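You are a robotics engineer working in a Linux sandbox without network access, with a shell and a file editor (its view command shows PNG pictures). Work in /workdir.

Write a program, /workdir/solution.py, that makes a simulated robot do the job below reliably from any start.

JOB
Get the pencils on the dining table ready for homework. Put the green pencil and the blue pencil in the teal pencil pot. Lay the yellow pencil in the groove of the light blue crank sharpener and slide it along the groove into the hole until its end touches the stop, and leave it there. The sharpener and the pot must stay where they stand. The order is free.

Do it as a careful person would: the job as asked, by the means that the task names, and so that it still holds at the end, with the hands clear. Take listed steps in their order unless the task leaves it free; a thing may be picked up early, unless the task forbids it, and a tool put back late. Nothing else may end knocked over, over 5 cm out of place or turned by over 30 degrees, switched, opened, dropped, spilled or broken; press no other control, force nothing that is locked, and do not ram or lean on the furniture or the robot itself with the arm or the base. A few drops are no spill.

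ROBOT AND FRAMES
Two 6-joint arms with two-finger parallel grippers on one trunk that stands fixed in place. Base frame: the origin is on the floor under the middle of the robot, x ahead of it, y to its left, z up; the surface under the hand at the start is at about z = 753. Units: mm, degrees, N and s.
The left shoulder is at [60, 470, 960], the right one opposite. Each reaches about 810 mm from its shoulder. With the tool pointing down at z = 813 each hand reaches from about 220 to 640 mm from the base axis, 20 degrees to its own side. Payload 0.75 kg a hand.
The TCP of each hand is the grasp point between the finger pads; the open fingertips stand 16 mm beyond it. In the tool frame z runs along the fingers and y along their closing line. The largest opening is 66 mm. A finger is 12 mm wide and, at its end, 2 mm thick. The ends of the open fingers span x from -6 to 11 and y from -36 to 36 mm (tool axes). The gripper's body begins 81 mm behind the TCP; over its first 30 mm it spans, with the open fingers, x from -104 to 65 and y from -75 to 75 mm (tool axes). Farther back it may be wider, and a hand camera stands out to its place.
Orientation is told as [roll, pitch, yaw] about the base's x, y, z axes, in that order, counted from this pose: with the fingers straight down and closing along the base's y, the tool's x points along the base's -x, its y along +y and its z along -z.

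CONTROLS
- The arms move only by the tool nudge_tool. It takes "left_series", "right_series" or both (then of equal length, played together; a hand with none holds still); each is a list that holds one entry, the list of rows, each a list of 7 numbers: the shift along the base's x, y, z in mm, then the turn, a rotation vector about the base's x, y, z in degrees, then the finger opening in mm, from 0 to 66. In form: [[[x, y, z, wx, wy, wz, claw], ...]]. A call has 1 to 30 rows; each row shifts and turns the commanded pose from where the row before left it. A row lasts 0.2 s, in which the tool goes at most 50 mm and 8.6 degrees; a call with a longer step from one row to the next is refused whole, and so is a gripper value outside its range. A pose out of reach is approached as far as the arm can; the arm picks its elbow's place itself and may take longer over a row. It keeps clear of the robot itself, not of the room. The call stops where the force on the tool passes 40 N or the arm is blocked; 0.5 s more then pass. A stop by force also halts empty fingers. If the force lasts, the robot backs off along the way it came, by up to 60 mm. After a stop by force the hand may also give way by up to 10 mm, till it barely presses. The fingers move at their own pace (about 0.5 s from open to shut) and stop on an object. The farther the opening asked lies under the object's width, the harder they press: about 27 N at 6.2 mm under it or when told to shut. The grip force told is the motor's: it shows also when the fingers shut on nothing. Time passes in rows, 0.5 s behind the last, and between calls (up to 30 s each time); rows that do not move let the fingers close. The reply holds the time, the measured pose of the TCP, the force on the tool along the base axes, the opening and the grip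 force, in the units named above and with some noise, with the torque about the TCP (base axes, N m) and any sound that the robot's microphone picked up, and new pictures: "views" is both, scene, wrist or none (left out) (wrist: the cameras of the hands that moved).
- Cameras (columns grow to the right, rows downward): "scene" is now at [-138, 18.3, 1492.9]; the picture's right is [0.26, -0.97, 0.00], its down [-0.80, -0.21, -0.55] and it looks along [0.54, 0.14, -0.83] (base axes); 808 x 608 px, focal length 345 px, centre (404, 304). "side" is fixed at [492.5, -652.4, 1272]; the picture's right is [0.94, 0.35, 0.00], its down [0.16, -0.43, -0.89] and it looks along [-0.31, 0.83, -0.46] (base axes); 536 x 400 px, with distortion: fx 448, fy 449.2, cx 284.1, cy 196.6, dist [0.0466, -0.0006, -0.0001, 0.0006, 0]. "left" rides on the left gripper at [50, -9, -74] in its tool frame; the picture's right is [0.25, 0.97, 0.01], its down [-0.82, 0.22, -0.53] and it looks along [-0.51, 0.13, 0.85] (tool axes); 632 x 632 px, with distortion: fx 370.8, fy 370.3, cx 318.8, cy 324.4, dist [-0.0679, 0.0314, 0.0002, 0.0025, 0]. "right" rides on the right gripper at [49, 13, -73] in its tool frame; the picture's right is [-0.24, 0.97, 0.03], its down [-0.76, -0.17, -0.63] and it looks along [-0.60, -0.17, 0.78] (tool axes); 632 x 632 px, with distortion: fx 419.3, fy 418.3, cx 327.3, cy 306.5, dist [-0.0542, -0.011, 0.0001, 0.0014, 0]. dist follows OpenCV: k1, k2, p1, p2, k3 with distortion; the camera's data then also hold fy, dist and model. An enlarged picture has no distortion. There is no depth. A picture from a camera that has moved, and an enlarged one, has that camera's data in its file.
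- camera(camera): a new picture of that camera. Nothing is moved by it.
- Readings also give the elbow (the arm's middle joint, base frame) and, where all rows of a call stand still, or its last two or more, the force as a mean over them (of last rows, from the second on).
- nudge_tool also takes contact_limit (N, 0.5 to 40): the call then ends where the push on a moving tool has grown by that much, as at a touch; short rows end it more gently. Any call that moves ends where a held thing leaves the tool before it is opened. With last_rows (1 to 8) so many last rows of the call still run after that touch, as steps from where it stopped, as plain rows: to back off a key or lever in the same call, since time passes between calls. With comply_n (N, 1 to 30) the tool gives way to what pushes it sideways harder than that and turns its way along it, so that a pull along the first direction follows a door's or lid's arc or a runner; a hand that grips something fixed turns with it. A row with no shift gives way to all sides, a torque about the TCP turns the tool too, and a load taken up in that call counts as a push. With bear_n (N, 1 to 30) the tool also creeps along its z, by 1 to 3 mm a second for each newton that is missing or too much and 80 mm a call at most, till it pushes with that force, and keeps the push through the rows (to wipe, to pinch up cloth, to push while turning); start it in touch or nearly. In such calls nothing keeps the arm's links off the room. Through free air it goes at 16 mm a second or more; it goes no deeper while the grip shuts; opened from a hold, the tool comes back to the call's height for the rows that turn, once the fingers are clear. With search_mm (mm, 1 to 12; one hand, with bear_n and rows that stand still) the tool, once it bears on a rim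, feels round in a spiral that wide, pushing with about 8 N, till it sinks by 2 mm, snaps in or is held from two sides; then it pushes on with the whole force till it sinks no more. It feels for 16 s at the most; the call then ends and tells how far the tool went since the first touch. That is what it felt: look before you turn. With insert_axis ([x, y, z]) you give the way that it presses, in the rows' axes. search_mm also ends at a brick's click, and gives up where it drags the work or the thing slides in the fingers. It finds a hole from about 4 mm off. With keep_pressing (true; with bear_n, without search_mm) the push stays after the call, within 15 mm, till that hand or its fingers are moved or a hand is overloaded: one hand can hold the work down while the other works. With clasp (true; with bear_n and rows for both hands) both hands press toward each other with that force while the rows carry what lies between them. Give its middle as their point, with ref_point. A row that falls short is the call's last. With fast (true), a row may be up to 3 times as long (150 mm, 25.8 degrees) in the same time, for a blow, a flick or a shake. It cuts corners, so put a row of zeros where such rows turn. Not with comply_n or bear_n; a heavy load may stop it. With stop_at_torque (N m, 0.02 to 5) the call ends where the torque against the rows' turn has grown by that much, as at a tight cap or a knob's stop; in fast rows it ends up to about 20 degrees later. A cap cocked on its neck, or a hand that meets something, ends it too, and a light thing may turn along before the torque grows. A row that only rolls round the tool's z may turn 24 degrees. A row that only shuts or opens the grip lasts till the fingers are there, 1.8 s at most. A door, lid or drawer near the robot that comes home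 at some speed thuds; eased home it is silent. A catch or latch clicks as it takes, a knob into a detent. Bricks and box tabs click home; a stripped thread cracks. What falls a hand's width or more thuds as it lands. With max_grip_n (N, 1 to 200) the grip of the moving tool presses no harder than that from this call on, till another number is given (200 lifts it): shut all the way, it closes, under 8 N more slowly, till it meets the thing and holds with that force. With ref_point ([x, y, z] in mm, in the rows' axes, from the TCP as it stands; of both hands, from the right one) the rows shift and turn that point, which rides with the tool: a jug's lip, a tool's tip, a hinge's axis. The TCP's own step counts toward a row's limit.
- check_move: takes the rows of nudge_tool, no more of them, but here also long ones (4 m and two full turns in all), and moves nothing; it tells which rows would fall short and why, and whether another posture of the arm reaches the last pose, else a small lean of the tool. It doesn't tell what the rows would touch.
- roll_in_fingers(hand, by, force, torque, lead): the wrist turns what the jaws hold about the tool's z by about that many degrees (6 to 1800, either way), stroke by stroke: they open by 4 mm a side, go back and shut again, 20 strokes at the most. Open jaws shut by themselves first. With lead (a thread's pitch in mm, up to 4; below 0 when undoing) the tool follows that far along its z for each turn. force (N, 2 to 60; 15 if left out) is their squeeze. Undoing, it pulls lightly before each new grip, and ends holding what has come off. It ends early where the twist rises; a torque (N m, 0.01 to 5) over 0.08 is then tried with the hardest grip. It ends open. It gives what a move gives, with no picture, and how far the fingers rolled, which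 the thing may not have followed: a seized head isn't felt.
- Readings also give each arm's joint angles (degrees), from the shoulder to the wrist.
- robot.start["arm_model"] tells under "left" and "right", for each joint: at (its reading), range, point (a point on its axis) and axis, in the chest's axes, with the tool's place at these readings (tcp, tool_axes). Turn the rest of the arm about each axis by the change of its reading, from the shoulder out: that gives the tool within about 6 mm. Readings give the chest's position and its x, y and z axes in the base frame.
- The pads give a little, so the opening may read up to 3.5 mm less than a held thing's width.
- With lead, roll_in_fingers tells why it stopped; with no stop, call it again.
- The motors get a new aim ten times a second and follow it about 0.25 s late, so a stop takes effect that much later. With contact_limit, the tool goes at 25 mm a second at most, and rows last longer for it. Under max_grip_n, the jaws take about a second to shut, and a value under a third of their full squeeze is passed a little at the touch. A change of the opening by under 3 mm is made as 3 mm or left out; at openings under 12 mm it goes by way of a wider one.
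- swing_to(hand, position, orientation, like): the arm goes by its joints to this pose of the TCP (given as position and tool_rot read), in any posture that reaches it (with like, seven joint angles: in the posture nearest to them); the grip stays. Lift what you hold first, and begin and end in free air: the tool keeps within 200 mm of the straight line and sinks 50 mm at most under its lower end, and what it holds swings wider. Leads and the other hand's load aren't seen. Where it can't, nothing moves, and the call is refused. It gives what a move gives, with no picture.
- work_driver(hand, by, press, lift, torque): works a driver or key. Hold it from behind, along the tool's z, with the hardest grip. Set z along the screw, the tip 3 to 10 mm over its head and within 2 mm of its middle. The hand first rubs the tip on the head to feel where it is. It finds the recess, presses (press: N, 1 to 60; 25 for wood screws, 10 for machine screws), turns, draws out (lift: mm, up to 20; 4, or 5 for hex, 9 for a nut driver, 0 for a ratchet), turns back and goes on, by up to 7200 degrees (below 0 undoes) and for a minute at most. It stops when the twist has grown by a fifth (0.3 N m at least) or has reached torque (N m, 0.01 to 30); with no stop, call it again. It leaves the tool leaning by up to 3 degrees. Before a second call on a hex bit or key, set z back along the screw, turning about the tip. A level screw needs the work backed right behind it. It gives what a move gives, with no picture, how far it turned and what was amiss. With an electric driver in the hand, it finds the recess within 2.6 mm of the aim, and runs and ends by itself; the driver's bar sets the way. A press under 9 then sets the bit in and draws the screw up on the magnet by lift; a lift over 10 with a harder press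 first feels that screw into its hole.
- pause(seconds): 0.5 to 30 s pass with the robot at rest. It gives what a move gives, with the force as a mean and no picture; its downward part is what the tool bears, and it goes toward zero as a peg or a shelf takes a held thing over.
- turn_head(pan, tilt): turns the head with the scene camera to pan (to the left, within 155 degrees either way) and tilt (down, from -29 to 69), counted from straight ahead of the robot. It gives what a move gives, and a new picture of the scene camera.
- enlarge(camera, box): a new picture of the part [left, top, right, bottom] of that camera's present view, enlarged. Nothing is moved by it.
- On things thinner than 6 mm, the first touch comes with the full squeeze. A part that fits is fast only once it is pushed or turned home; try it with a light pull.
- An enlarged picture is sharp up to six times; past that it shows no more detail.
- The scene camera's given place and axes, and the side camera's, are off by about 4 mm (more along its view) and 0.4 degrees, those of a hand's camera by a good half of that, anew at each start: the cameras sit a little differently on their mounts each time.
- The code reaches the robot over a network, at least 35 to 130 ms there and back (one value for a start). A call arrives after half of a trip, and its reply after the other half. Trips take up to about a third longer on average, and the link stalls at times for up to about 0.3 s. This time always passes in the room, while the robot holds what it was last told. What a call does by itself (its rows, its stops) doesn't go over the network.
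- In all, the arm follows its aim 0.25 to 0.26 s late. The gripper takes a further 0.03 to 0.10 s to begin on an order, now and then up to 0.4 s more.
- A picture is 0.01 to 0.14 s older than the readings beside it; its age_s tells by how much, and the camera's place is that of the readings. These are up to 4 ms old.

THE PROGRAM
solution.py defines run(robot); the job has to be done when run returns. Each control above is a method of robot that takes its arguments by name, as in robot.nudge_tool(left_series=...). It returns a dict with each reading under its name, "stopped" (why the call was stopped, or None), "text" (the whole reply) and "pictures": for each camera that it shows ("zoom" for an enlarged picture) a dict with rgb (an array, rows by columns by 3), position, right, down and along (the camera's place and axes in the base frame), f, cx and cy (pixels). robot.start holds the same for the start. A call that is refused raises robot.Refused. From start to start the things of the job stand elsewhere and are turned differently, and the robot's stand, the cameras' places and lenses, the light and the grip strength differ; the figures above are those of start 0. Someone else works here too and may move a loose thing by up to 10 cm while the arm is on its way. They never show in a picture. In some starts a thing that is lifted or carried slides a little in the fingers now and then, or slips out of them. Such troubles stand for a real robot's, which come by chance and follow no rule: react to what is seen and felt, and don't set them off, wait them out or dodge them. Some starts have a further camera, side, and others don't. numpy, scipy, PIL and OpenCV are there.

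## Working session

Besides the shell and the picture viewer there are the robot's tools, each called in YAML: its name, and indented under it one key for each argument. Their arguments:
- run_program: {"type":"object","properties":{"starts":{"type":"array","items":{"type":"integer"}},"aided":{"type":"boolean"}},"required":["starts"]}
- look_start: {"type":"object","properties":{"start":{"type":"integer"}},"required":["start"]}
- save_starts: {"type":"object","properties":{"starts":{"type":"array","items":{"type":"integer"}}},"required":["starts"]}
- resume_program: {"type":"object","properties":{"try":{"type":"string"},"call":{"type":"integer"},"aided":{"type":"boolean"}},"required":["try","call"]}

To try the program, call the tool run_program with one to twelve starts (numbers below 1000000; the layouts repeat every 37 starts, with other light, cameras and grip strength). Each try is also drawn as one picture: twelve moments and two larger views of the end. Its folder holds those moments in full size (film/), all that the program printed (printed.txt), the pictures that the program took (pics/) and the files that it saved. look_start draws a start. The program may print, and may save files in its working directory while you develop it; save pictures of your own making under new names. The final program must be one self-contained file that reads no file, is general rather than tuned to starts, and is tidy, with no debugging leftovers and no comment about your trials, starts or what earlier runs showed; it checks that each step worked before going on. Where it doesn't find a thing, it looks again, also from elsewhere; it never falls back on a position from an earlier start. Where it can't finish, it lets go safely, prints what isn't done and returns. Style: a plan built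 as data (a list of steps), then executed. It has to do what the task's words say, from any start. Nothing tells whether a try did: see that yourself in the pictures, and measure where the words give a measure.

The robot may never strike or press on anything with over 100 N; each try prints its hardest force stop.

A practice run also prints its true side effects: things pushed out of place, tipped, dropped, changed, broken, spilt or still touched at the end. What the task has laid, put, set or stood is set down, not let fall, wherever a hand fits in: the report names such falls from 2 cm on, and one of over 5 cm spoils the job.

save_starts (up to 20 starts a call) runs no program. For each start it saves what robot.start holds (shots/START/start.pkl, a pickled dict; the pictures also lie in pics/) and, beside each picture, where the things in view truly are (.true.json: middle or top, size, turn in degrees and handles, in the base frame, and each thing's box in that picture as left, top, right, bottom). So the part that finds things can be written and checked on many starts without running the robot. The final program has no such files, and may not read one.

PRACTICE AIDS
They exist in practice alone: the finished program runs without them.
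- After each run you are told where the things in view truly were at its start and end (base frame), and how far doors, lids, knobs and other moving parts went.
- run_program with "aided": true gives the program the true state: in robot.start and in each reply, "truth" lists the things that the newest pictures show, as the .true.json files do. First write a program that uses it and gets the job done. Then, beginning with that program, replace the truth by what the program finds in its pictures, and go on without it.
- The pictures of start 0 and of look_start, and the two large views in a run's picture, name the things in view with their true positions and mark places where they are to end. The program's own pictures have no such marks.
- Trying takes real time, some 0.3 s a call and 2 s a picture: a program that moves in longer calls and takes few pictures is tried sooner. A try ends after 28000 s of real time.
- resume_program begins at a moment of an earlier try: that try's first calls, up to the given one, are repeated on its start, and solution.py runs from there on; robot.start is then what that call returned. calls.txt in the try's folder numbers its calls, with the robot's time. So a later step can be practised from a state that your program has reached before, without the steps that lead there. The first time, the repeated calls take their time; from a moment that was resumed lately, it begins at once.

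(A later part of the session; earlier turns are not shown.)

```bash
cd /workdir && cat src/d_* 
```

```text
# ---------------------------------------------------------------------------- pictures

def widened(mask, size=15):
    return cv2.dilate(mask, np.ones((size, size))) > 0


def opened(mask, size):
    """The parts of a mask that are at least so thick."""
    return cv2.morphologyEx(mask.astype(np.uint8), cv2.MORPH_OPEN, np.ones((size, size)))


class Picture:
    """A picture with its lens.  Points and rays are in the camera's own frame."""

    def __init__(self, data):
        axes = np.transpose([data["right"], data["down"], data["along"]])
        self.given = Pose(data["position"], rot(rotvec(axes)))
        self.focal = np.array([data["f"], data.get("fy", data["f"])])
        self.centre = np.array([data["cx"], data["cy"]]) - 0.5
        self.dist = np.array(data.get("dist", np.zeros(5)), float)
        self.rgb = cv2.GaussianBlur(np.asarray(data["rgb"], np.float32), (0, 0), 0.8)
        self.size = np.array(self.rgb.shape[1::-1])
        self.robot = opened(is_robot(self.rgb), 11)

    def pixel(self, points):
        x, y = np.moveaxis(points[..., :2] / np.maximum(points[..., 2:], 1e-3), -1, 0)
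        k1, k2, p1, p2, k3 = self.dist
        r = x * x + y * y
        near = r < 2.5
        r = np.minimum(r, 2.5)
        gain = 1 + r * (k1 + r * (k2 + r * k3))
        return self.centre + self.focal * np.stack([x * gain + near * (2 * p1 * x * y + p2 * (r + 2 * x * x)),
                                                    y * gain + near * (2 * p2 * x * y + p1 * (r + 2 * y * y))], -1)

    def ray(self, pixels):
        flat = (np.asarray(pixels, float) - self.centre) / self.focal
        flat = cv2.undistortPoints(flat.reshape(-1, 1, 2), np.eye(3), self.dist).reshape(flat.shape)
        return np.concatenate([flat, np.ones_like(flat[..., :1])], -1)

    def sample(self, pixels, image=None):
        pixels = np.clip(pixels, -1e4, 1e4).astype(np.float32)
        return cv2.remap(self.rgb if image is None else image, pixels[..., 0], pixels[..., 1], cv2.INTER_LINEAR)

    def shows(self, pixels, margin=4):
        return ((pixels > margin) & (pixels < self.size - 1 - margin)).all(-1)

    def silhouette(self, shape, seen, shrink=1, pad=0):
        mask = np.zeros(self.size[::-1] // shrink + 2 * pad, np.uint8)
        for hull in shape.hulls:
            points = seen.out(hull)
            if points[:, 2].min() > 5:
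                corners = np.clip((self.pixel(points) + 0.5) / shrink - 0.5 + pad, -1e4, 1e4)
                cv2.fillConvexPoly(mask, cv2.convexHull(corners.round().astype(np.int32)), 1)
        return mask


def best_overlaps(picture, shape, poses, taken, span=60):
    """The poses, best first, each turned so that its silhouette covers most blue-green."""
    shrink, pad = 4, span // 4
    small = cv2.resize(picture.rgb, tuple(picture.size // shrink), interpolation=cv2.INTER_AREA)
    evidence = (np.clip(coolness(small) * 8 - 0.5, -1, 1) * ~is_robot(small)).astype(np.float32)
    if taken is not None:
        evidence[picture.silhouette(*taken, shrink) > 0] = 0
    shifts = (pad - np.stack(np.meshgrid(*[np.arange(2 * pad + 1)] * 2), -1)).reshape(-1, 2) * shrink
    found = []
    for seen in poses:
        mask = picture.silhouette(shape, seen, shrink, pad).astype(np.float32)
        cover = cv2.matchTemplate(mask, evidence, cv2.TM_CCORR).ravel()
        cover -= 0.03 * mask.sum() * (norm(shifts) / span) ** 2
        if cover.max() > 20:
            middle = np.clip(picture.pixel(seen.out(shape.MIDDLE)), 0, picture.size)
            a, b = unit(picture.ray([middle, middle + shifts[cover.argmax()]]))
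            found.append((cover.max(), Pose(R=rot(np.degrees(np.cross(a, b)))) @ seen))
    return [seen for _, seen in sorted(found, key=lambda pair: -pair[0])]


class EdgeMatch:
    """A shape's edges as found in a picture, and the pose that they give it in the camera."""

    def __init__(self, picture, shape, seen, spans, stiffness):
        self.picture, self.shape, self.seen, self.good = picture, shape, seen, False
        for span in spans:
            open_to_view = self._search(span)
            if len(self.points) < 25:
                return
            fit = least_squares(lambda z: np.r_[self._misses(self.seen.nudged(z)), z * span * stiffness],
                                np.zeros(6), loss="soft_l1" if span > 10 else "cauchy", f_scale=span / 5,
                                max_nfev=12)
            self.seen = self.seen.nudged(fit.x)
        per_mm = picture.focal[0] / norm(self.seen.out(self.points))
        close = np.abs(self._misses(self.seen)) < 0.8 + 0.2 * per_mm
        self.good = close.sum() >= max(25, 0.5 * open_to_view)
        self.points, self.pixels, self.normals = self.points[close], self.pixels[close], self.normals[close]
        self.noise = (0.25 + shape.TOLERANCE * per_mm[close]) * np.sqrt(close.sum() / 12)

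    def _search(self, span):
        """Look across each visible edge for the picture's edge; give how many were open to view."""
        picture, seen = self.picture, self.seen
        outline = self.shape.outline(seen.inverse().p)
        keep = picture.shows(picture.pixel(seen.out(outline.points)), 8) & ~(outline.inner & (span > 4))
        points, along, outward, inner = (column[keep] for column in outline)
        self.points = points
        if not keep.any():
            return 0
        pixels = picture.pixel(seen.out(points))
        tangent = unit(picture.pixel(seen.out(points + along)) - pixels)
        normal = tangent[:, ::-1] * [1, -1]
        normal *= np.sign(dot(picture.pixel(seen.out(points + outward)) - pixels, normal))[:, None]
        steps = np.arange(-span - 3, span + 3.1, 0.5)
        line = pixels[:, None] + normal[:, None] * steps[:, None]
        colours = sum(picture.sample(line + tangent[:, None] * aside) for aside in (-2, 0, 2)) / 3
        inside, outside, steps = colours[:, :-12], colours[:, 12:], steps[7:-7]
        robot = picture.sample(line, picture.robot) > 0
        robot = robot[:, :-12] | robot[:, 12:]
        strength = self.shape.edge_strength(inside, outside, colours[:, 7:-5] - colours[:, 5:-7], inner, robot)
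        before, here, after = strength[:, :-2], strength[:, 1:-1], strength[:, 2:]
        peak = (here >= before) & (here > after) & (here > 1.5) & (np.minimum(before, after) > 0)
        score = peak * np.sqrt(np.abs(here)) * np.exp(-(steps / span) ** 2)
        found = np.flatnonzero(peak.any(1))
        at = found, score.argmax(1)[found]
        offset = steps[at[1]] + 0.25 * (before[at] - after[at]) / (before[at] - 2 * here[at] + after[at])
        self.points, self.normals = points[found], normal[found]
        self.pixels = pixels[found] + self.normals * offset[:, None]
        middle = len(steps) // 2
        return (peak.any(1) | (~robot[:, middle] & (inner | (coolness(outside[:, middle]) < 0)))).sum()

    def _misses(self, seen, scale=1.0):
        return dot(self.picture.pixel(seen.out(self.points * scale)) - self.pixels, self.normals)

    def misfit(self, seen, scale):
        return self._misses(seen, scale) / self.noise

    def standing(self, camera):
        """The shape's pose on the plane z = 0, given the camera's pose over that plane."""
        pose, middle = camera @ self.seen, self.shape.MIDDLE
        turn = rot(UP * yaw_of(pose.R[:, 0]))
        return Pose(on_level(camera, self.seen.out(middle), middle[2]) - turn @ middle, turn)


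def best_match(picture, shape, guesses):
    """The good match that finds most of a solid's edges; a guess is a pose and its error in pixels."""
    matches = [EdgeMatch(picture, shape, seen, [span for span in (20, 13, 7, 4, 3) if span <= error],
                         np.repeat([0.03, 0.3], 3)) for seen, error in guesses]
    return max((match for match in matches if match.good), key=lambda match: len(match.points), default=None)


def on_level(camera, rays, height):
    rays = rays @ camera.R.T
    return camera.p + rays * ((height - camera.p[2]) / np.minimum(rays[..., 2], -1e-3))[..., None]


def straight_line(x, y, tolerance):
    """Slope and offset of the line that most points lie near, and which points do."""
    picks = np.unique(np.linspace(0, len(x) - 1, 14).astype(int))
    i, j = np.array(list(itertools.combinations(picks, 2))).T
    slopes = (y[j] - y[i]) / (x[j] - x[i])
    misses = np.abs(y - y[i, None] - slopes[:, None] * (x - x[i, None]))
    near = misses[np.minimum(misses, tolerance).sum(1).argmin()] < tolerance
    return np.polyfit(x[near], y[near], 1), near


class Streak:
    """A straight streak of a pencil's paint in a picture.

    sides holds the rays to both its edges at two stations, ends the rays to both its ends.
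    For each end, open tells whether it is in plain view and wood how much it looks like a point.
    The masks mark what may hide a side or an end.
    """

    def __init__(self, picture, shape, blob, side_mask, end_mask):
        self.picture, self.shape, self.good = picture, shape, False
        rays = picture.ray(np.argwhere(blob)[:, ::-1])
        middle, pixel = rays.mean(0), 1 / picture.focal[0]
        along, across = np.linalg.svd(rays - middle, full_matrices=False)[2][:2]
        extent = (rays - middle) @ along / pixel
        half = np.abs((rays - middle) @ across).max() / pixel + 1
        if np.ptp(extent) < 3 * half:
            return

        def ray(s, t):
            return middle + pixel * (np.multiply.outer(s, along) + np.multiply.outer(t, across))

        def at(s, t):
            return picture.pixel(ray(*np.broadcast_arrays(np.atleast_2d(s), t)))

        def in_view(pixels, mask):
            return (picture.shows(pixels, 1) & (picture.sample(pixels, mask.astype(np.uint8)) == 0))[0]

        s, t = np.arange(extent.min() - 4, extent.max() + 4, 0.5), np.arange(-half - 5, half + 5, 0.2)
        strip = at(s[:, None], t)
        colours = picture.sample(strip)
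        paint, blob = shape.paint(colours), blob.astype(np.float32)
        within = picture.sample(strip, cv2.erode(blob, np.ones((3, 3)))) > 0.4
        around = picture.sample(strip, cv2.dilate(blob, np.ones((5, 5)))) > 0.5
        painted = around & (paint > (np.percentile(paint[within], 15) + max(np.median(paint[~around]), -0.1)) / 2)
        richest = (paint * around).max(1)
        used = painted.any(1) & (richest > 0.55 * np.median(richest))
        if used.sum() < 30:
            return
        s, painted, tolerance = s[used], painted[used], 0.6 + 0.03 * half
        lines, clean = [], np.ones(len(s), bool)
        contrast = norm(np.gradient(cv2.blur(colours, (5, 9)), axis=1))[used]
        facet = 0.35 * (t[1] - t[0]) * painted.sum(1, keepdims=True)
        for edge, out in ((t[painted.argmax(1)], -1), (t[::-1][painted[:, ::-1].argmax(1)], 1)):
            past = (t - edge[:, None]) * out           # a glossy outer facet may not look painted
            edge = t[(contrast * np.select([past < -1.5, past < 2, past < facet], [0, 1, 0.45])).argmax(1)]
            free = in_view(at(s, edge + 3 * out), side_mask)
            if free.sum() < 20:
                return
            line, _ = straight_line(s[free], edge[free], tolerance)
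            lines.append(line)
            clean &= free & (np.abs(edge - np.polyval(line, s)) < tolerance)
        centre, width = (lines[0] + lines[1]) / 2, lines[1] - lines[0]
        if clean.sum() / 2 < max(10, 1.5 * np.polyval(width, s.mean())):
            return
        stations = np.percentile(s[clean], [8, 92])
        self.sides = unit(np.array([ray(stations, np.polyval(line, stations)) for line in lines]))
        ends = s[[0, -1]] + [-0.5, 0.5]
        self.ends, self.open, self.wood = unit(ray(ends, np.polyval(centre, ends))), [], []
        for end, way in zip(ends, (-1, 1)):
            wide = abs(np.polyval(width, end))
            short, past = end + way * np.outer([-1, 1], 1.5 + wide * np.array([0.15, 0.3, 0.45]))
            aside = np.polyval(centre, past) + np.array([[-wide - 2], [0], [wide + 2]])
            left, beyond, right = picture.sample(at(past, aside))[..., 1].mean(1)
            before, after = (shape.paint(picture.sample(at(s, np.polyval(centre, s)))) for s in (short, past))
            is_abrupt = before.min() - after.mean() > 0.45 * np.median(richest)
            self.open.append(is_abrupt and in_view(at(past, aside[1]), end_mask).all())
            self.wood.append(beyond / (max(left, right) + 1) - 1.1)
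        self.open, self.wood, self.good = np.array(self.open), np.array(self.wood), True

    def lying(self, camera):
        """Both ends, and the thickness, if it lies on the plane z = 0 under the camera."""
        far = norm(on_level(camera, self.sides.mean(0), Pencil.LIES_AT) - camera.p)
        return on_level(camera, self.ends, Pencil.LIES_AT), np.mean(far * norm(self.sides[0] - self.sides[1]))

    def pointing(self):
        """Above zero if the point is at the second end, below if at the first."""
        return np.diff(np.clip(self.wood, -0.1, 1.0) * self.open)[0]

    def standing(self, camera):
        order = [0, 1] if self.pointing() > 0 else [1, 0]
        (tail, head), weights = self.lying(camera)[0][order], self.open[order] + 1e-3
        direction = unit(head - tail)
        return pose_along(np.average([tail, head - self.shape.painted * direction], 0, weights), direction)

    def misfit(self, seen, scale, girth=None):
        """A six-sided pencil looks thicker from some sides; girth is that excess, where it is known."""
        direction, pixel = seen.R[:, 0], 1 / self.picture.focal[0]
        aside = dot(unit(np.cross(self.sides, direction)), seen.p)
        rays = np.vstack([unit(self.sides.mean(0)), self.ends])
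        slant = rays @ direction
        steep = np.maximum(1 - slant ** 2, 1e-3)
        far = (rays @ seen.p - slant * (direction @ seen.p)) / steep
        place, blur = far * slant - direction @ seen.p, np.abs(far) * pixel
        excess = np.abs(aside[0] - aside[1]) - 2 * Pencil.RADIUS - (girth or 0)
        spread = (0.6 if girth is None else 0.1) * (1 + 1.6 * blur[:2].mean())
        misfit = [*aside.mean(0) / (0.15 + 0.35 * blur[:2]), excess.mean() / spread,
                  0.4 * (excess[0] - excess[1]) / spread]
        overhang = 0.9 * Pencil.RADIUS * slant / np.sqrt(steep)
        for i in np.flatnonzero(self.open) + 2:
            is_tail = place[i] < place[5 - i]
            expected = -abs(overhang[i]) if is_tail else self.shape.painted * scale + overhang[i]
            if is_tail or self.wood[i - 2] > 0.4:
                misfit.append((place[i] - expected) * np.sqrt(steep[i]) / ((0.3 if is_tail else 0.8) + 0.7 * blur[i]))
        return np.array(misfit)


def paint_mask(picture, shape, solids):
    """Where a pencil's paint shows; over the solids it has to stand out from their own colour."""
    paint = shape.paint(picture.rgb)
    cool, wood = coolness(picture.rgb) > 0.1, coolness(picture.rgb) < -0.25
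    least = np.full(paint.shape, max(0.2, np.median(np.r_[paint[wood], -1]) + 0.3), np.float32)
    for solid in solids:
        if (cool & (solid > 0)).sum() > 50:
            near = widened(solid)
            least[near] = np.maximum(least[near], np.median(paint[cool & (solid > 0)]) + 0.16)
    return opened(paint > least, 3)


def find_streaks(picture, shape, solids, *masks):
    """Streaks from the largest blobs of paint, each joined with the pieces that lie in line with it."""
    _, labels, stats, _ = cv2.connectedComponentsWithStats(paint_mask(picture, shape, solids))
    areas = stats[1:, cv2.CC_STAT_AREA]
    blobs, streaks = [labels == i + 1 for i in np.argsort(-areas)[:6] if areas[i] > 50], []
    for index, blob in enumerate(blobs):
        pixels = np.argwhere(blob)
        axes = np.linalg.eigh(np.cov(pixels.T))[1]
        half, reach = np.abs((pixels - pixels.mean(0)) @ axes).max(0)
        for piece in blobs[index + 1:]:
            aside, along = np.abs((np.argwhere(piece) - pixels.mean(0)) @ axes).T
            if len(along) > 3 * half ** 2 and aside.max() < 1.3 * half + 1 and along.min() < reach + 4 * half:
                blob = blob | piece
        streaks.append(Streak(picture, shape, blob, *masks))
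    return [streak for streak in streaks if streak.good]
```

```bash
cd /workdir && cat src/e_* 
```

```text
# ---------------------------------------------------------------------------- the estimate

WORK_LOW, WORK_HIGH = np.array([190.0, -400.0]), np.array([720.0, 460.0])
ROUGH_TABLE_HEIGHT = 750.0

# What a thing rides on ("table", "sharpener", "pot" or a hand), a pose in that frame near
# which it is estimated, and how far along the thing's x that pose lies from its origin.
Seat = namedtuple("Seat", "on near pivot")
Sighting = namedtuple("Sighting", "name match")


def in_work_area(points):
    return bool(((points[..., :2] > WORK_LOW) & (points[..., :2] < WORK_HIGH)).all())


class World:
    """A Kalman filter over the table's height, the things' poses and sizes, and the robot's errors."""

    LOCAL_ERROR = np.array([0.5] * 3 + [0.15] * 3)
    ARM_ERROR = [0.7, 0.8, 0.8, 2, 3, 3] + [6] * 3 + [0.4] * 3 + [1.5] * 3      # joints, base, tool
    SETTLING_IN_FINGERS = [1, 0.5, 1, 0, 1.5, 0.7]
    SAG_IN_FINGERS, SLIDE_IN_FINGERS = [0.5, 0, 0.2, 0, 4, 0], [6, 0.1, 1.5, 0, 25, 0.3]
    PLAUSIBLE, IF_MOVED, IF_FALSE = 30.0, 20.0, 40.0

    def __init__(self, arms):
        self.arms, self.seats, self.corner = arms, {}, None
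        spreads = {"table": [15], ("mount", "scene"): [4, 4, 6, 0.4, 0.4, 0.4]}
        for side in SIDES:
            spreads.update({("arm", side): self.ARM_ERROR, ("local", side): self.LOCAL_ERROR,
                            ("mount", side): [1.8, 1.8, 2.6, 0.2, 0.2, 0.2], ("girth", side): [0]})
        spreads.update({name: [0] * 6 + [0.012] for name in SHAPES})
        ends = np.cumsum([len(spread) for spread in spreads.values()])
        self.slots = {key: np.arange(end - len(spread), end) for (key, spread), end in zip(spreads.items(), ends)}
        self.x, self.P = np.zeros(ends[-1]), np.diag(np.concatenate(list(spreads.values())) ** 2)
        self.looked_from = {side: arm.reading for side, arm in arms.items()}
        self.votes = dict.fromkeys(PENCILS, 0.0)

    # Poses under a state x, the present estimate by default.

    def _part(self, key, x):
        return (self.x if x is None else x)[self.slots[key]]

    def _arm_error(self, side, x=None):
        error = self._part(("arm", side), x)
        return error[:6], error[6:12] + self._part(("local", side), x), error[12:]

    def tool(self, side, q, x=None):
        """Where the tool truly is when the joints read q."""
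        joints, twist, offset = self._arm_error(side, x)
        pose = self.arms[side].kin.pose(q + joints)
        return Pose(pose.out(offset) + twist[:3], rot(twist[3:]) @ pose.R)

    def joints_for(self, side, tool):
        joints, twist, offset = self._arm_error(side)
        pose = Pose(tool.p - twist[:3], rot(-twist[3:]) @ tool.R) @ Pose(-offset)
        return self.arms[side].kin.joints(pose) - joints

    def seated(self, name, x=None):
        seat = self.seats[name]
        return seat.near.nudged(self._part(name, x)) @ Pose([-seat.pivot, 0, 0])

    def pose(self, name, x=None):
        if name == "table":
            return Pose(UP * (ROUGH_TABLE_HEIGHT + self._part("table", x)))
        if name in SIDES:
            return self.tool(name, self.arms[name].q, x)
        return self.pose(self.seats[name].on, x) @ self.seated(name, x)

    def scale(self, name, x=None):
        return 1 + self._part(name, x)[6] if name in SHAPES else 1.0

    def camera(self, source, picture, x=None):
        given = picture.given.nudged(self._part(("mount", source), x))
        if source == "scene":
            return given
        return self.pose(source, x) @ self.arms[source].reading.inverse() @ given

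    def rides_on(self, name):
        return self.seats[name].on if name in self.seats else None

    def doubt(self, name):
        return np.sqrt(np.diag(self.P)[self.slots[name][:3]].max())

    def groove_floor(self):
        return SHARPENER.FLOOR * self.scale("sharpener")

    def over_table(self, points):
        """How far inside the table's near and right edges the points are."""
        return self.corner.into(points)[..., :2].min(-1)

    # Changes.

    def seat(self, name, on, pose, spread, pivot=0.0):
        """Start a thing's estimate anew, from its pose in the frame that it rides on."""
        self.seats = {**self.seats, name: Seat(on, pose @ Pose([pivot, 0, 0]), pivot)}
        self._reset(name, spread)

    def _reset(self, key, spread):
        slots = self.slots[key][:6]
        self.x, self.P = self.x.copy(), self.P.copy()
        self.x[slots], self.P[slots], self.P[:, slots] = 0, 0, 0
        self.loosen(key, spread)

    def hand_over(self, name, on, spread):
        self.seat(name, on, self.pose(on).inverse() @ self.pose(name), spread)

    def take(self, name, side):
        """The fingers have shut on a pencil, which centres it and lines it up between them."""
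        pose = self.pose(side).inverse() @ self.pose(name)
        pivot = (Fingers.END - pose.p) @ pose.R[:, 0]
        direction, across = unit(pose.R[:, 0] * [1, 0, 1]), LEFT * np.sign(pose.R[1, 1])
        axes = np.stack([direction, across, np.cross(direction, across)], -1)
        gripped = Pose(pose.out(AHEAD * pivot) * [1, 0, 1], axes)
        self.seat(name, side, gripped @ Pose(-AHEAD * pivot), self.SETTLING_IN_FINGERS, pivot)
        self._reset(("girth", side), 0.4)

    def loosen(self, name, spread):
        slots = self.slots[name][:6]
        self.P = self.P.copy()
        self.P[slots, slots] += np.square(spread)

    def forget(self, name):
        self.seats = {key: seat for key, seat in self.seats.items() if key != name}

    def _fade_local_error(self, side):
        """The part of an arm's error that its model misses holds only near where it was seen."""
        now, then = self.arms[side].reading, self.looked_from[side]
        away = np.hypot(norm(now.p - then.p) / 120, norm(rotvec(now.R @ then.R.T)) / 30)
        kept, slots = min(np.exp(-away ** 2 / 2), 0.97), self.slots["local", side]
        self.x[slots] *= kept
        self.P[slots] *= kept
        self.P[:, slots] *= kept
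        self.P[slots, slots] += (1 - kept ** 2) * self.LOCAL_ERROR ** 2
        self.looked_from[side] = now

    def _weigh(self, source, picture, sightings, moved=()):
        """How badly the sightings fit, and the estimate that they would lead to."""
        kept = self.x, self.P, self.seats
        if not sightings:
            return 0.0, kept
        over_table = self.pose("table").inverse() @ self.camera(source, picture)
        for name, match in sightings:
            if name in moved and self.rides_on(name) in SIDES:
                self.loosen(name, self.SLIDE_IN_FINGERS)
            elif name in moved:
                self.seat(name, "table", match.standing(over_table), 30 * SHAPES[name].FREE)

        def misfit(x):
            eye, parts = self.camera(source, picture, x).inverse(), []
            for name, match in sightings:
                girth = self._part(("girth", source), x) if self.rides_on(name) == source else []
                parts.append(match.misfit(eye @ self.pose(name, x), self.scale(name, x), *girth))
            return np.concatenate(parts)

        frames = {"table", source} | {s.name for s in sightings} | {self.rides_on(s.name) for s in sightings}
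        slots = [i for key, slots in self.slots.items() if key in frames or key[1] in frames
                 for i in slots if self.P[i, i] > 0]
        x = self.x
        for _ in range(5):
            now = misfit(x)
            slope = np.zeros((len(now), len(x)))
            slope[:, slots] = np.transpose([(misfit(x + step) - now) / 1e-4 for step in 1e-4 * np.eye(len(x))[slots]])
            surprise = slope @ (x - self.x) - now
            P = np.linalg.solve(np.eye(len(x)) + self.P @ slope.T @ slope, self.P)
            change = P @ slope.T @ surprise
            x, last = self.x + change, x
            if np.abs(x - last).max() < 0.3:
                break
        result = surprise @ (surprise - slope @ change), (x, (P + P.T) / 2, self.seats)
        self.x, self.P, self.seats = kept
        return result

    def _absorb(self, source, picture, sightings, moved):
        """Take in the sightings; where they clash, a thing was moved or a sighting is false."""
        cost, estimate = self._weigh(source, picture, sightings, moved)
        while cost > self.PLAUSIBLE:
            options = [(self.IF_FALSE, [s for s in sightings if s is not one], moved) for one in sightings]
            options += [(self.IF_MOVED + 10 * (name in SOLIDS), sightings, moved | {name})
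                        for name, _ in sightings if name not in moved and self.rides_on(name) in ("table", *SIDES)]
            results = [self._weigh(source, picture, *option[1:]) for option in options]
            best = int(np.argmin([option[0] + result[0] for option, result in zip(options, results)]))
            if options[best][0] + results[best][0] > cost:
                break
            (_, sightings, moved), (cost, estimate) = options[best], results[best]
        self.x, self.P, self.seats = estimate
        return dict(sightings)

    # Looking.

    def _apparent(self, name, eye):
        """The pose in the camera at which the shape, at its listed size, looks like the thing."""
        seen = eye @ self.pose(name)
        return Pose(seen.p / self.scale(name), seen.R)

    def _match_solid(self, picture, camera, name, taken, search):
        shape = SOLIDS[name]
        if name in self.seats:
            expected = self._apparent(name, camera.inverse())
            rough = [(seen, 13) for seen in [expected, *best_overlaps(picture, shape, [expected], taken)]]
            match = best_match(picture, shape, [(expected, 4), *rough])
            if match:
                return match
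        if not search:
            return None
        camera = self.pose("table").inverse() @ camera
        cool = opened(coolness(picture.rgb) > 0.12, 15)
        if taken is not None:
            cool[widened(picture.silhouette(*taken))] = 0
        _, _, stats, middles = cv2.connectedComponentsWithStats(cool)
        for i in np.argsort(-stats[1:, cv2.CC_STAT_AREA])[:6] + 1:
            place = on_level(camera, picture.ray(middles[i]), shape.MIDDLE[2])
            if in_work_area(place):
                poses = [camera.inverse() @ Pose(place, rot(UP * yaw)) @ Pose(-shape.MIDDLE) for yaw in shape.YAWS]
                rough = [(seen, 20) for seen in best_overlaps(picture, shape, poses, taken)[:5]]
                match = best_match(picture, shape, rough)
                if match:
                    return match
        return None

    def _match_pencil(self, source, picture, name, solids, fingers):
        shape, on, robot = PENCILS[name], self.rides_on(name), is_robot(picture.rgb)
        camera = self.camera(source, picture)
        behind = (coolness(picture.rgb) > 0.15) & (sum(widened(solid) for solid in solids) > 0)
        if on in (None, "table"):
            streaks = find_streaks(picture, shape, solids, (robot & fingers) | behind, robot | behind)
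            return self._longest_lying(streaks, self.pose("table").inverse() @ camera)
        in_hand, seen = on in SIDES, camera.inverse() @ self.pose(name)
        rays = unit(seen.out(np.outer(np.arange(-40, shape.length + 40, 4), AHEAD)))
        blends_in = behind & (shape.paint is not yellowness)
        masks = ((robot & fingers) | blends_in) & in_hand, robot & (in_hand and on != source)
        for streak in find_streaks(picture, shape, solids, *masks):
            if norm(rays[:, None] - streak.sides[0]).min(0).max() * norm(seen.p) < (35 if in_hand else 15):
                return streak
        return None

    @staticmethod
    def _longest_lying(streaks, camera):
        """The longest streak that would be as thick as a pencil if it lay on the table."""
        longest, best = 22.0, None
        for streak in streaks:
            ends, thickness = streak.lying(camera)
            length = norm(ends[1] - ends[0])
            if 4.5 < thickness < 11 and longest < length < 1.25 * streak.shape.painted and in_work_area(ends):
                longest, best = length, streak
        return best

    def silhouettes(self, picture, camera):
        return [picture.silhouette(shape, self._apparent(name, camera.inverse()))
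                for name, shape in SOLIDS.items() if name in self.seats]

    def see(self, source, picture, search=()):
        """Update the estimate from a picture, searching all of it for some things; give what it shows."""
        sightings, taken, solids, fingers = [], None, [], False
        if source in SIDES:
            self._fade_local_error(source)
        camera = self.camera(source, picture)
        if source in SIDES:
            shape, seen = Fingers(self.arms[source].width), camera.inverse() @ self.pose(source)
            fingers = widened(picture.silhouette(shape, seen), 41)
            match = EdgeMatch(picture, shape, seen, (35, 15, 6, 3), np.array([0.03] * 3 + [3] * 3))
            if match.good and self.arms[source].width > 45:
                sightings.append(Sighting(source, match))
        for name, shape in SOLIDS.items():
            if name in self.seats or name in search:
                match = self._match_solid(picture, camera, name, taken, name in search)
                if match:
                    sightings.append(Sighting(name, match))
                if match or name in self.seats:
                    taken = shape, match.seen if match else self._apparent(name, camera.inverse())
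                    solids.append(picture.silhouette(*taken))
        for name in PENCILS:
            if self.rides_on(name) != "pot" and (name in self.seats or name in search):
                streak = self._match_pencil(source, picture, name, solids, fingers)
                if streak:
                    sightings.append(Sighting(name, streak))
        seats = self.seats
        matches = self._absorb(source, picture, sightings, set(SHAPES) - set(seats))
        for name in PENCILS:
            if name in matches and self.rides_on(name) == "table":
                self.votes[name] *= self.seats[name] is seats.get(name)
                self._vote_on_point(name, matches[name], camera)
        return matches

    def _vote_on_point(self, name, streak, camera):
        """Turn a pencil's estimate round when most of the evidence has its point at the other end."""
        direction = self.pose(name).R[:, 0] @ camera.R
        self.votes[name] += streak.pointing() * np.sign((streak.ends[1] - streak.ends[0]) @ direction)
        if self.votes[name] < 0:
            self.votes[name] *= -1
            self.seat(name, "table", self.seated(name) @ Pose(AHEAD * PENCILS[name].painted, rot(UP * 180)),
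                      5 * Pencil.FREE)

    def find_table_corner(self, picture):
        """The frame at the table's near right corner, with x away from the robot."""
        x, y = np.arange(200, 620, 2.0), np.arange(-420, 300, 2.0)
        plane = self.pose("table").out(np.stack(grid(x, y, [0]), -1))
        top = picture.sample(picture.pixel(self.camera("scene", picture).into(plane)).reshape(len(x), len(y), 2))
        usual = np.median(top[coolness(top) < -0.2], 0)
        wood = (norm(unit(top) - unit(usual)) < 0.14) & (top.sum(-1) > 0.6 * usual.sum())
        wood = opened(wood, 7) > 0
        columns = (y > -100) & wood.any(0)
        if columns.sum() < 50:
            raise Trouble("the table's near edge is not in view")
        (slope, offset), _ = straight_line(y[columns], x[wood.argmax(0)][columns], 4.0)
        edge = Pose([offset, 0, 0], rot(-UP * np.degrees(np.arctan(slope))))
        side = edge.into(np.stack([x, y[wood.argmax(1)], 0 * x], -1))[wood.any(1)]
        side = side[(side[:, 0] > 15) & (side[:, 0] < 150)]
        if len(side) < 10:
            raise Trouble("the table's right edge is not in view")
        self.corner = edge @ Pose([0, np.median(side[:, 1]), 0])

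    def find_in_groove(self, name, source, picture):
        """Seat a pencil that is not yet found in the groove, if the picture shows it there."""
        if name in self.seats:
            return
        along_groove = Pose([SHARPENER.MOUTH - 12, 0, self.groove_floor() + Pencil.LIES_AT])
        self.seat(name, "sharpener", along_groove, [25, 2, 0.2, 0, 0.2, 2.5], PENCILS[name].MIDDLE[0])
        solids = self.silhouettes(picture, self.camera(source, picture))
        streak = self._match_pencil(source, picture, name, solids, False)
        fits = streak and self._absorb(source, picture, [Sighting(name, streak)], set())
        if not fits or abs(self.seated(name).out(PENCILS[name].MIDDLE)[1]) > 6:
            self.forget(name)

    def find_in_pot(self, name, source, picture):
        """Seat a pencil that is not yet found in the pot, if some way of leaning in it explains the picture."""
        if name in self.seats:
            return
        shape, pot, camera = PENCILS[name], self.pose("pot"), self.camera(source, picture)
        lean, foot_turn, foot_out = grid(np.arange(0, 360, 3), np.arange(48, 313, 12), [0.3, 0.65, 1])
        feet = heading(lean + foot_turn) * (foot_out * (POT.FOOT - POT.WALL - 3))[:, None] + UP * (POT.FLOOR + 2)
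        ways = unit(heading(lean) * (POT.RIM - POT.WALL - 4) + UP * POT.HEIGHT - feet)
        along = np.arange(4, shape.length, 3.0)
        points = feet[:, None] + ways[:, None] * along[:, None]
        seen, eye = camera.inverse() @ pot, pot.into(camera.p)
        mask = paint_mask(picture, shape, self.silhouettes(picture, camera)).astype(np.float32)
        mask = cv2.GaussianBlur(mask, (0, 0), 1.5 * picture.focal[0] / norm(seen.p))
        paint = picture.sample(picture.pixel(seen.out(points)), mask)
        at_rim = points + (eye - points) * (POT.HEIGHT - points[..., 2:]) / (eye[2] - points[..., 2:])
        shown = (points[..., 2] > POT.HEIGHT) | (norm(at_rim[..., :2]) < POT.RIM - POT.WALL)
        lit = shown & (points[..., 2] > POT.HEIGHT - 35) & (along < shape.painted - 3)
        hits, misses = (paint * shown).sum(1), ((paint < 0.3) & lit).sum(1)
        best = np.argmax(hits - 0.5 * misses)
        if hits[best] > 4 and misses[best] < 0.4 * lit[best].sum():
            self.seat(name, "pot", pose_along(feet[best], ways[best]), np.zeros(6))
```

```bash
cd /workdir && cat src/f_* src/h_*
```

```text
# ---------------------------------------------------------------------------- grasps and paths

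PLATFORM = (-300, -700, 0), (200, 700, 792)
KEPT_FROM_PLATFORM = (-300, -700, 0), (205, 700, 827)  # the robot won't take a hand in here
CHAIR = (200, -500, -300), (900, -15, 300)             # beside the table, from its near right corner
TIP_GAP, DETOUR = 0.2, 4.0

# Where a pencil is to go: frames of its held end on a thing, each with a cost; the holds (end,
# mm from it, cost) and finger pitches that suit; how far over its place the descent starts, the
# heights at which it may halt to line the pencil up, and how far aside the pencil may then be.
Goal = namedtuple("Goal", "on places costs holds pitches descent halts play")
# A way to pick a pencil up: grip is the tool's pose in the held end's frame, way points up from it.
Grasp = namedtuple("Grasp", "side end grip opening way cost")


def tool_axes(pitch, roll=0.0):
    """Fingers down across a level x, their tips pitched toward it."""
    return turned(AHEAD, roll) @ turned(-LEFT, pitch) @ np.diag([1.0, -1.0, -1.0])


def grip_pose(along, pitch, roll, skew, opening):
    """The tool astride a lying pencil, with its lowest corner just over the table."""
    corner = (np.abs(np.sin(np.radians(pitch))) * (Fingers.FRONT - Fingers.BACK)
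              + np.abs(np.sin(np.radians(roll))) * opening) / 2
    between_tips = np.multiply.outer(along, AHEAD) + np.multiply.outer(corner + TIP_GAP - Pencil.LIES_AT, UP)
    return Pose(between_tips, turned(UP, skew) @ tool_axes(pitch, roll)) @ Pose(-Fingers.END)


def room_cost(room):
    return np.where(room < 0, np.inf, 4 * np.maximum(1 - room / 8, 0) ** 2)


def cheapest(costs, further_cost):
    """The least total and its index; further_cost is asked only where it could matter."""
    best = np.inf, None
    for index in np.argsort(costs):
        if costs[index] >= best[0] - 0.2:
            break
        total = costs[index] + further_cost(index)
        if total < best[0]:
            best = total, index
    return best


class Planner:
    """Chooses grasps, places and paths that are in easy reach and clear of everything."""

    def __init__(self, world):
        self.world, self.failed_grasps = world, []

    def strain(self, side, tool):
        kin, q = self.world.arms[side].kin, self.world.joints_for(side, tool)
        gap = box_distance(kin.pose(q).out(Fingers.CORNERS), *KEPT_FROM_PLATFORM).min(-1)
        return np.where(gap > 0, kin.strain(q), np.inf)

    def wariness(self, side, tools):
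        """A cost for poses like those of grasps that have failed."""
        return sum(2 * np.exp(-(norm(tools.p - failed.p) / 30) ** 2 - (norm(rotvec(tools.R @ failed.R.T)) / 12) ** 2)
                   for hand, failed in self.failed_grasps if hand == side)

    def distance(self, points, apart_from):
        """From the points to the nearest thing other than the table top."""
        world = self.world
        found = [box_distance(points, *PLATFORM),
                 box_distance((world.pose("table") @ world.corner).into(points), *CHAIR)]
        found += [SHAPES[name].distance(world.pose(name).into(points) / world.scale(name))
                  for name in world.seats if name != apart_from]
        return np.min(found, 0)

    def room(self, tools, opening, name=None, held=None, over_table=False):
        """The room to spare round the hand at each pose, and round a pencil whose end's frame is held."""
        points = Fingers(opening).points()
        slack = np.minimum(1 + 0.06 * norm(points - Fingers.END), 10)
        if held is not None:
            points = np.vstack([points, held.out(PENCILS[name].axis(20))])
            slack = np.r_[slack, np.full(20, Pencil.RADIUS - 1.5)]
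        points = tools.out(points)
        distance = self.distance(points, name)
        if over_table:
            distance = np.minimum(distance, self.world.pose("table").into(points)[..., 2])
        return (distance - slack).min(-1)

    def room_to_droop(self, tools, name):
        """How far from the pot and the sharpener a held pencil would be, had it swung down in the fingers."""
        world = self.world
        ends = world.seated(name).out(PENCILS[name].axis()) - Fingers.END
        drooped = unit(tools.R @ unit(ends[norm(ends).argmax()]) - 1.2 * UP)
        points = tools.out(Fingers.END) + np.multiply.outer(np.linspace(0, norm(ends).max(), 15), drooped)
        return np.min([shape.distance(world.pose(key).into(points)) for key, shape in SOLIDS.items()], (0, 1))

    # Goals.

    def goal(self, name, place):
        return {"pot": self.pot_goal, "sharpener": self.groove_goal}[place](name)

    def pot_goal(self, name):
        turn, lean, ahead, aside = grid(np.arange(0, 360, 15), [9, 18], [4, 11], [-11, 0, 11])
        down = unit(heading(turn) * np.tan(np.radians(lean))[:, None] - UP)
        feet = heading(turn) * ahead[:, None] + heading(turn + 90) * aside[:, None] + UP * (POT.FLOOR + 6)
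        return Goal("pot", pose_along(feet - down * PENCILS[name].length, down), (18 - lean) / 20,
                    holds=[("point", 23, 0), ("tail", 12, 1), ("tail", 22, 1.2)], pitches=[0, 12, 24, 34],
                    descent=110, halts=[102, 98, 96, 96, 96], play=6)

    def groove_goal(self, name):
        gaps, in_groove = np.arange(9.0, 26, 3), self.world.rides_on(name) == "sharpener"
        along = (SHARPENER.FACE * self.world.scale("sharpener") - gaps
                 - PENCILS[name].length * self.world.scale(name))
        tails = np.outer(along, AHEAD) + UP * (self.world.groove_floor() + Pencil.LIES_AT)
        return Goal("sharpener", pose_along(tails, AHEAD + 0 * tails), np.abs(gaps - 18) / 10,
                    holds=[("tail", 12, 0), ("tail", 8, 0.6), ("tail", 2 if in_groove else 19, 0.6)],
                    pitches=[-15, -5, 5, 15, 25, 35], descent=32, halts=[17, 14] + [12] * 7, play=1.4)

    def table_goal(self, name, next_goal):
        """Free places on the table, near the pencil, where it can be picked up for the next goal."""
        world, shape = self.world, PENCILS[name]
        x, y, yaw = grid(np.arange(260, 540, 25), np.arange(-240, 340, 25), np.arange(0, 360, 30))
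        lying = pose_along(np.stack([x, y, 0 * x + Pencil.LIES_AT], -1), heading(yaw)) @ Pose(-AHEAD * shape.length / 2)
        points = (world.pose("table") @ lying).out(shape.axis(8))
        free = (world.over_table(points).min(-1) > 35) & (self.distance(points, name).min(-1) > 25)
        lying, points = lying[free], points[free]
        end, along, _ = next_goal.holds[0]
        grip = grip_pose(along, 15.0, 0.0, 0.0, LET_GO)
        tools = world.pose("table") @ lying @ shape.ends[end] @ grip
        costs = np.min([self.strain(side, tools) + self.best_place(side, name, grip, next_goal)[0]
                        for side in SIDES], 0)
        costs += norm(points - world.pose(name).out(shape.axis(8))).mean(-1) / 60
        best = np.argsort(costs)[:400]
        costs = np.minimum(costs[best] + room_cost(self.room(tools[best], LET_GO, name) - 6), 100)
        holds = [(end, along, abs(along - 30) / 40) for end in shape.ends for along in (14, 30, 48)]
        return Goal("table", lying[best], costs, holds, pitches=[0, 18, 35], descent=32, halts=[15] + [12] * 4, play=4)

    # Choices.

    def best_place(self, side, name, grip, goal, end="tail"):
        """The cost and the frame of the best of a goal's places for a pencil held with this grip."""
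        places = goal.places @ PENCILS[name].ends[end] if goal.on == "table" else goal.places
        tools = self.world.pose(goal.on) @ places @ grip
        costs = goal.costs + self.strain(side, tools) + 0.3 * self.strain(side, tools.shifted(UP * goal.descent))

        def crowding(index):
            way_down = tools[index].shifted(np.linspace(0 * UP, UP * goal.descent, 8))
            return room_cost(self.room(way_down, LET_GO, name, grip.inverse()).min())

        cost, index = cheapest(costs, crowding)
        return cost, None if index is None else places[index]

    def best_grasp(self, name, goal, sides=SIDES):
        """The best way to pick a pencil up for a goal, or None."""
        world, shape, pencil = self.world, PENCILS[name], self.world.pose(name)
        from_pot = (pencil.out(shape.axis(14)) - world.pose("pot").p) * [1, 1, 0]
        from_pot = from_pot[norm(from_pot).argmin()]
        way = (UP + 0.15 * unit(from_pot) * (norm(from_pot) < POT.RIM + 15)
               - 0.4 * world.pose("sharpener").R[:, 0] * (world.rides_on(name) == "sharpener"))
        pitch, roll, skew, opening = grid(goal.pitches, [0, -10, 10], [0, -10, 10, -20, 20], [LET_GO, 14])
        plain = (np.abs(pitch - np.median(goal.pitches)) / 40 + np.abs(roll) / 4 + (skew / 10) ** 2
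                 + (LET_GO - opening) / 8 + np.where((np.abs(skew) > 10) & (opening < LET_GO), np.inf, 0))
        options = list(itertools.product(sides, goal.holds))
        costs = []
        for side, (end, along, cost) in options:
            tools = pencil @ shape.ends[end] @ grip_pose(along, pitch, roll, skew, opening)
            costs.append(plain + cost + self.strain(side, tools) + self.wariness(side, tools))

        def grasp(index, cost=None):
            (side, (end, along, _)), i = options[index // len(pitch)], index % len(pitch)
            return Grasp(side, end, grip_pose(along, pitch[i], roll[i], skew[i], opening[i]), opening[i], way, cost)

        @functools.lru_cache(maxsize=None)
        def placing(option, pitch, roll):
            side, (end, along, _) = options[option]
            grip = grip_pose(along, pitch, roll, 0.0, 0.0)
            return grip.inverse(), self.best_place(side, name, grip, goal, end)[0]

        def further_cost(index):
            end, grip, width = grasp(index)[1:4]
            held, cost = placing(index // len(pitch), pitch[index % len(pitch)], roll[index % len(pitch)])
            if cost == np.inf:
                return cost
            tool = pencil @ shape.ends[end] @ grip
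            lifting = self.room(tool.shifted(np.outer([20, 45], way)), width, name, held)
            return cost + room_cost(min(self.room(tool, width, name), *lifting))

        cost, index = cheapest(np.concatenate(costs), further_cost)
        return None if index is None else grasp(index, cost)

    def next_move(self, name, place):
        """A goal and a grasp: for the place itself, or else for a spot on the way if that is far easier."""
        goal = self.goal(name, place)
        grasp = self.best_grasp(name, goal)
        if grasp is None or grasp.cost > DETOUR + 3:
            spot = self.table_goal(name, goal)
            easier = self.best_grasp(name, spot)
            if easier and (grasp is None or easier.cost + DETOUR < grasp.cost):
                return spot, easier
        if grasp is None:
            raise Trouble(f"no hand can get at the {TITLES[name]}")
        return goal, grasp

    def line(self, side, start, shift):
        shares = np.linspace(0, 1, int(norm(shift) / 25) + 2)
        return [self.world.joints_for(side, start.shifted(share * shift)) for share in shares]

    def route(self, side, target, opening, name=None):
        """Joint waypoints to a tool pose: up, across at the lowest level with room, and down."""
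        world, best = self.world, (-np.inf, None)
        start, held = world.pose(side), world.seated(name) if name else None
        for level in min(start.p[2], target.p[2]) + np.arange(0, 301, 20):
            waypoints = [*self.line(side, start, UP * max(level - start.p[2], 0)),
                         *self.line(side, target, UP * max(level - target.p[2], 0))[::-1]]
            path = np.vstack([np.linspace(a, b, int(np.abs((b - a) * [4, 4, 3, 2, 2, 1]).max() / 5) + 2)
                              for a, b in zip(waypoints, waypoints[1:])])
            tools = world.tool(side, path)
            room = self.room(tools, opening, name, held, over_table=True)
            away = np.array([norm((tools.p - tools.p[end])[:, :2]) + 2 * norm(rotvec(tools.R @ tools.R[end].T))
                             for end in (0, -1)])
            wanted = np.minimum(room[[0, -1], None], 3) - 2 + 0.7 * away
            spare = (room - wanted.min(0, initial=22)).min()
            if name:
                spare = (self.room_to_droop(tools, name) - 8).min(initial=spare, where=away.min(0) > 4)
            if spare >= 0:
                return waypoints
            if room.min() > min(room[0], room[-1], 0) - 4:
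                best = max(best, (spare, waypoints), key=lambda pair: pair[0])
        if best[1] is None:
            raise Trouble(f"the {side} hand has no clear way")
        return best[1]
# ---------------------------------------------------------------------------- the plan

Step = namedtuple("Step", "words pencil place action check after", defaults=[None])
TRIES = 8


def build_plan():
    lay = Step("lay the yellow pencil in the groove", "yellow", "sharpener", Worker.bring, Worker.is_in)
    return [
        Step("put the green pencil in the pot", "green", "pot", Worker.bring, Worker.is_in),
        Step("put the blue pencil in the pot", "blue", "pot", Worker.bring, Worker.is_in),
        lay,
        Step("slide the yellow pencil to the stop", "yellow", "sharpener", Worker.slide_to_stop, Worker.is_at_stop,
             after=lay),
    ]


def attempt(worker, action, *arguments):
    """Run an action; tell what troubled it, if anything did."""
    try:
        action(worker, *arguments)
        return True
    except (Trouble, worker.robot.Refused) as trouble:
        print(f"  {trouble}")
        return False


def take_stock(worker, troubled):
    """Free the hands and look over the table."""
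    for _ in range(TRIES):
        troubled = (troubled and not attempt(worker, Worker.let_go)) or not attempt(worker, Worker.survey)
        if not troubled:
            break
    return not troubled


def execute(worker, plan):
    """Work at the steps, the easiest first, until their checks hold; give those that are not done."""
    def done(step):
        return step is None or step.check(worker, step.pencil, step.place)

    tries, troubled = dict.fromkeys(plan, 0), False
    while take_stock(worker, troubled):
        due = [step for step in plan
               if worker.is_found(step.pencil) and done(step.after) and not done(step) and tries[step] < TRIES]
        if not due:
            break
        step = min(due, key=lambda step: worker.effort(step.pencil, step.place) + 3 * tries[step])
        print(step.words)
        tries[step] += 1
        troubled = not attempt(worker, step.action, step.pencil, step.place)
    return [step for step in plan if not done(step)]


def run(robot):
    left_over = execute(Worker(robot), build_plan())
    print("Not done: " + "; ".join(step.words for step in left_over) if left_over else "All done.")
```

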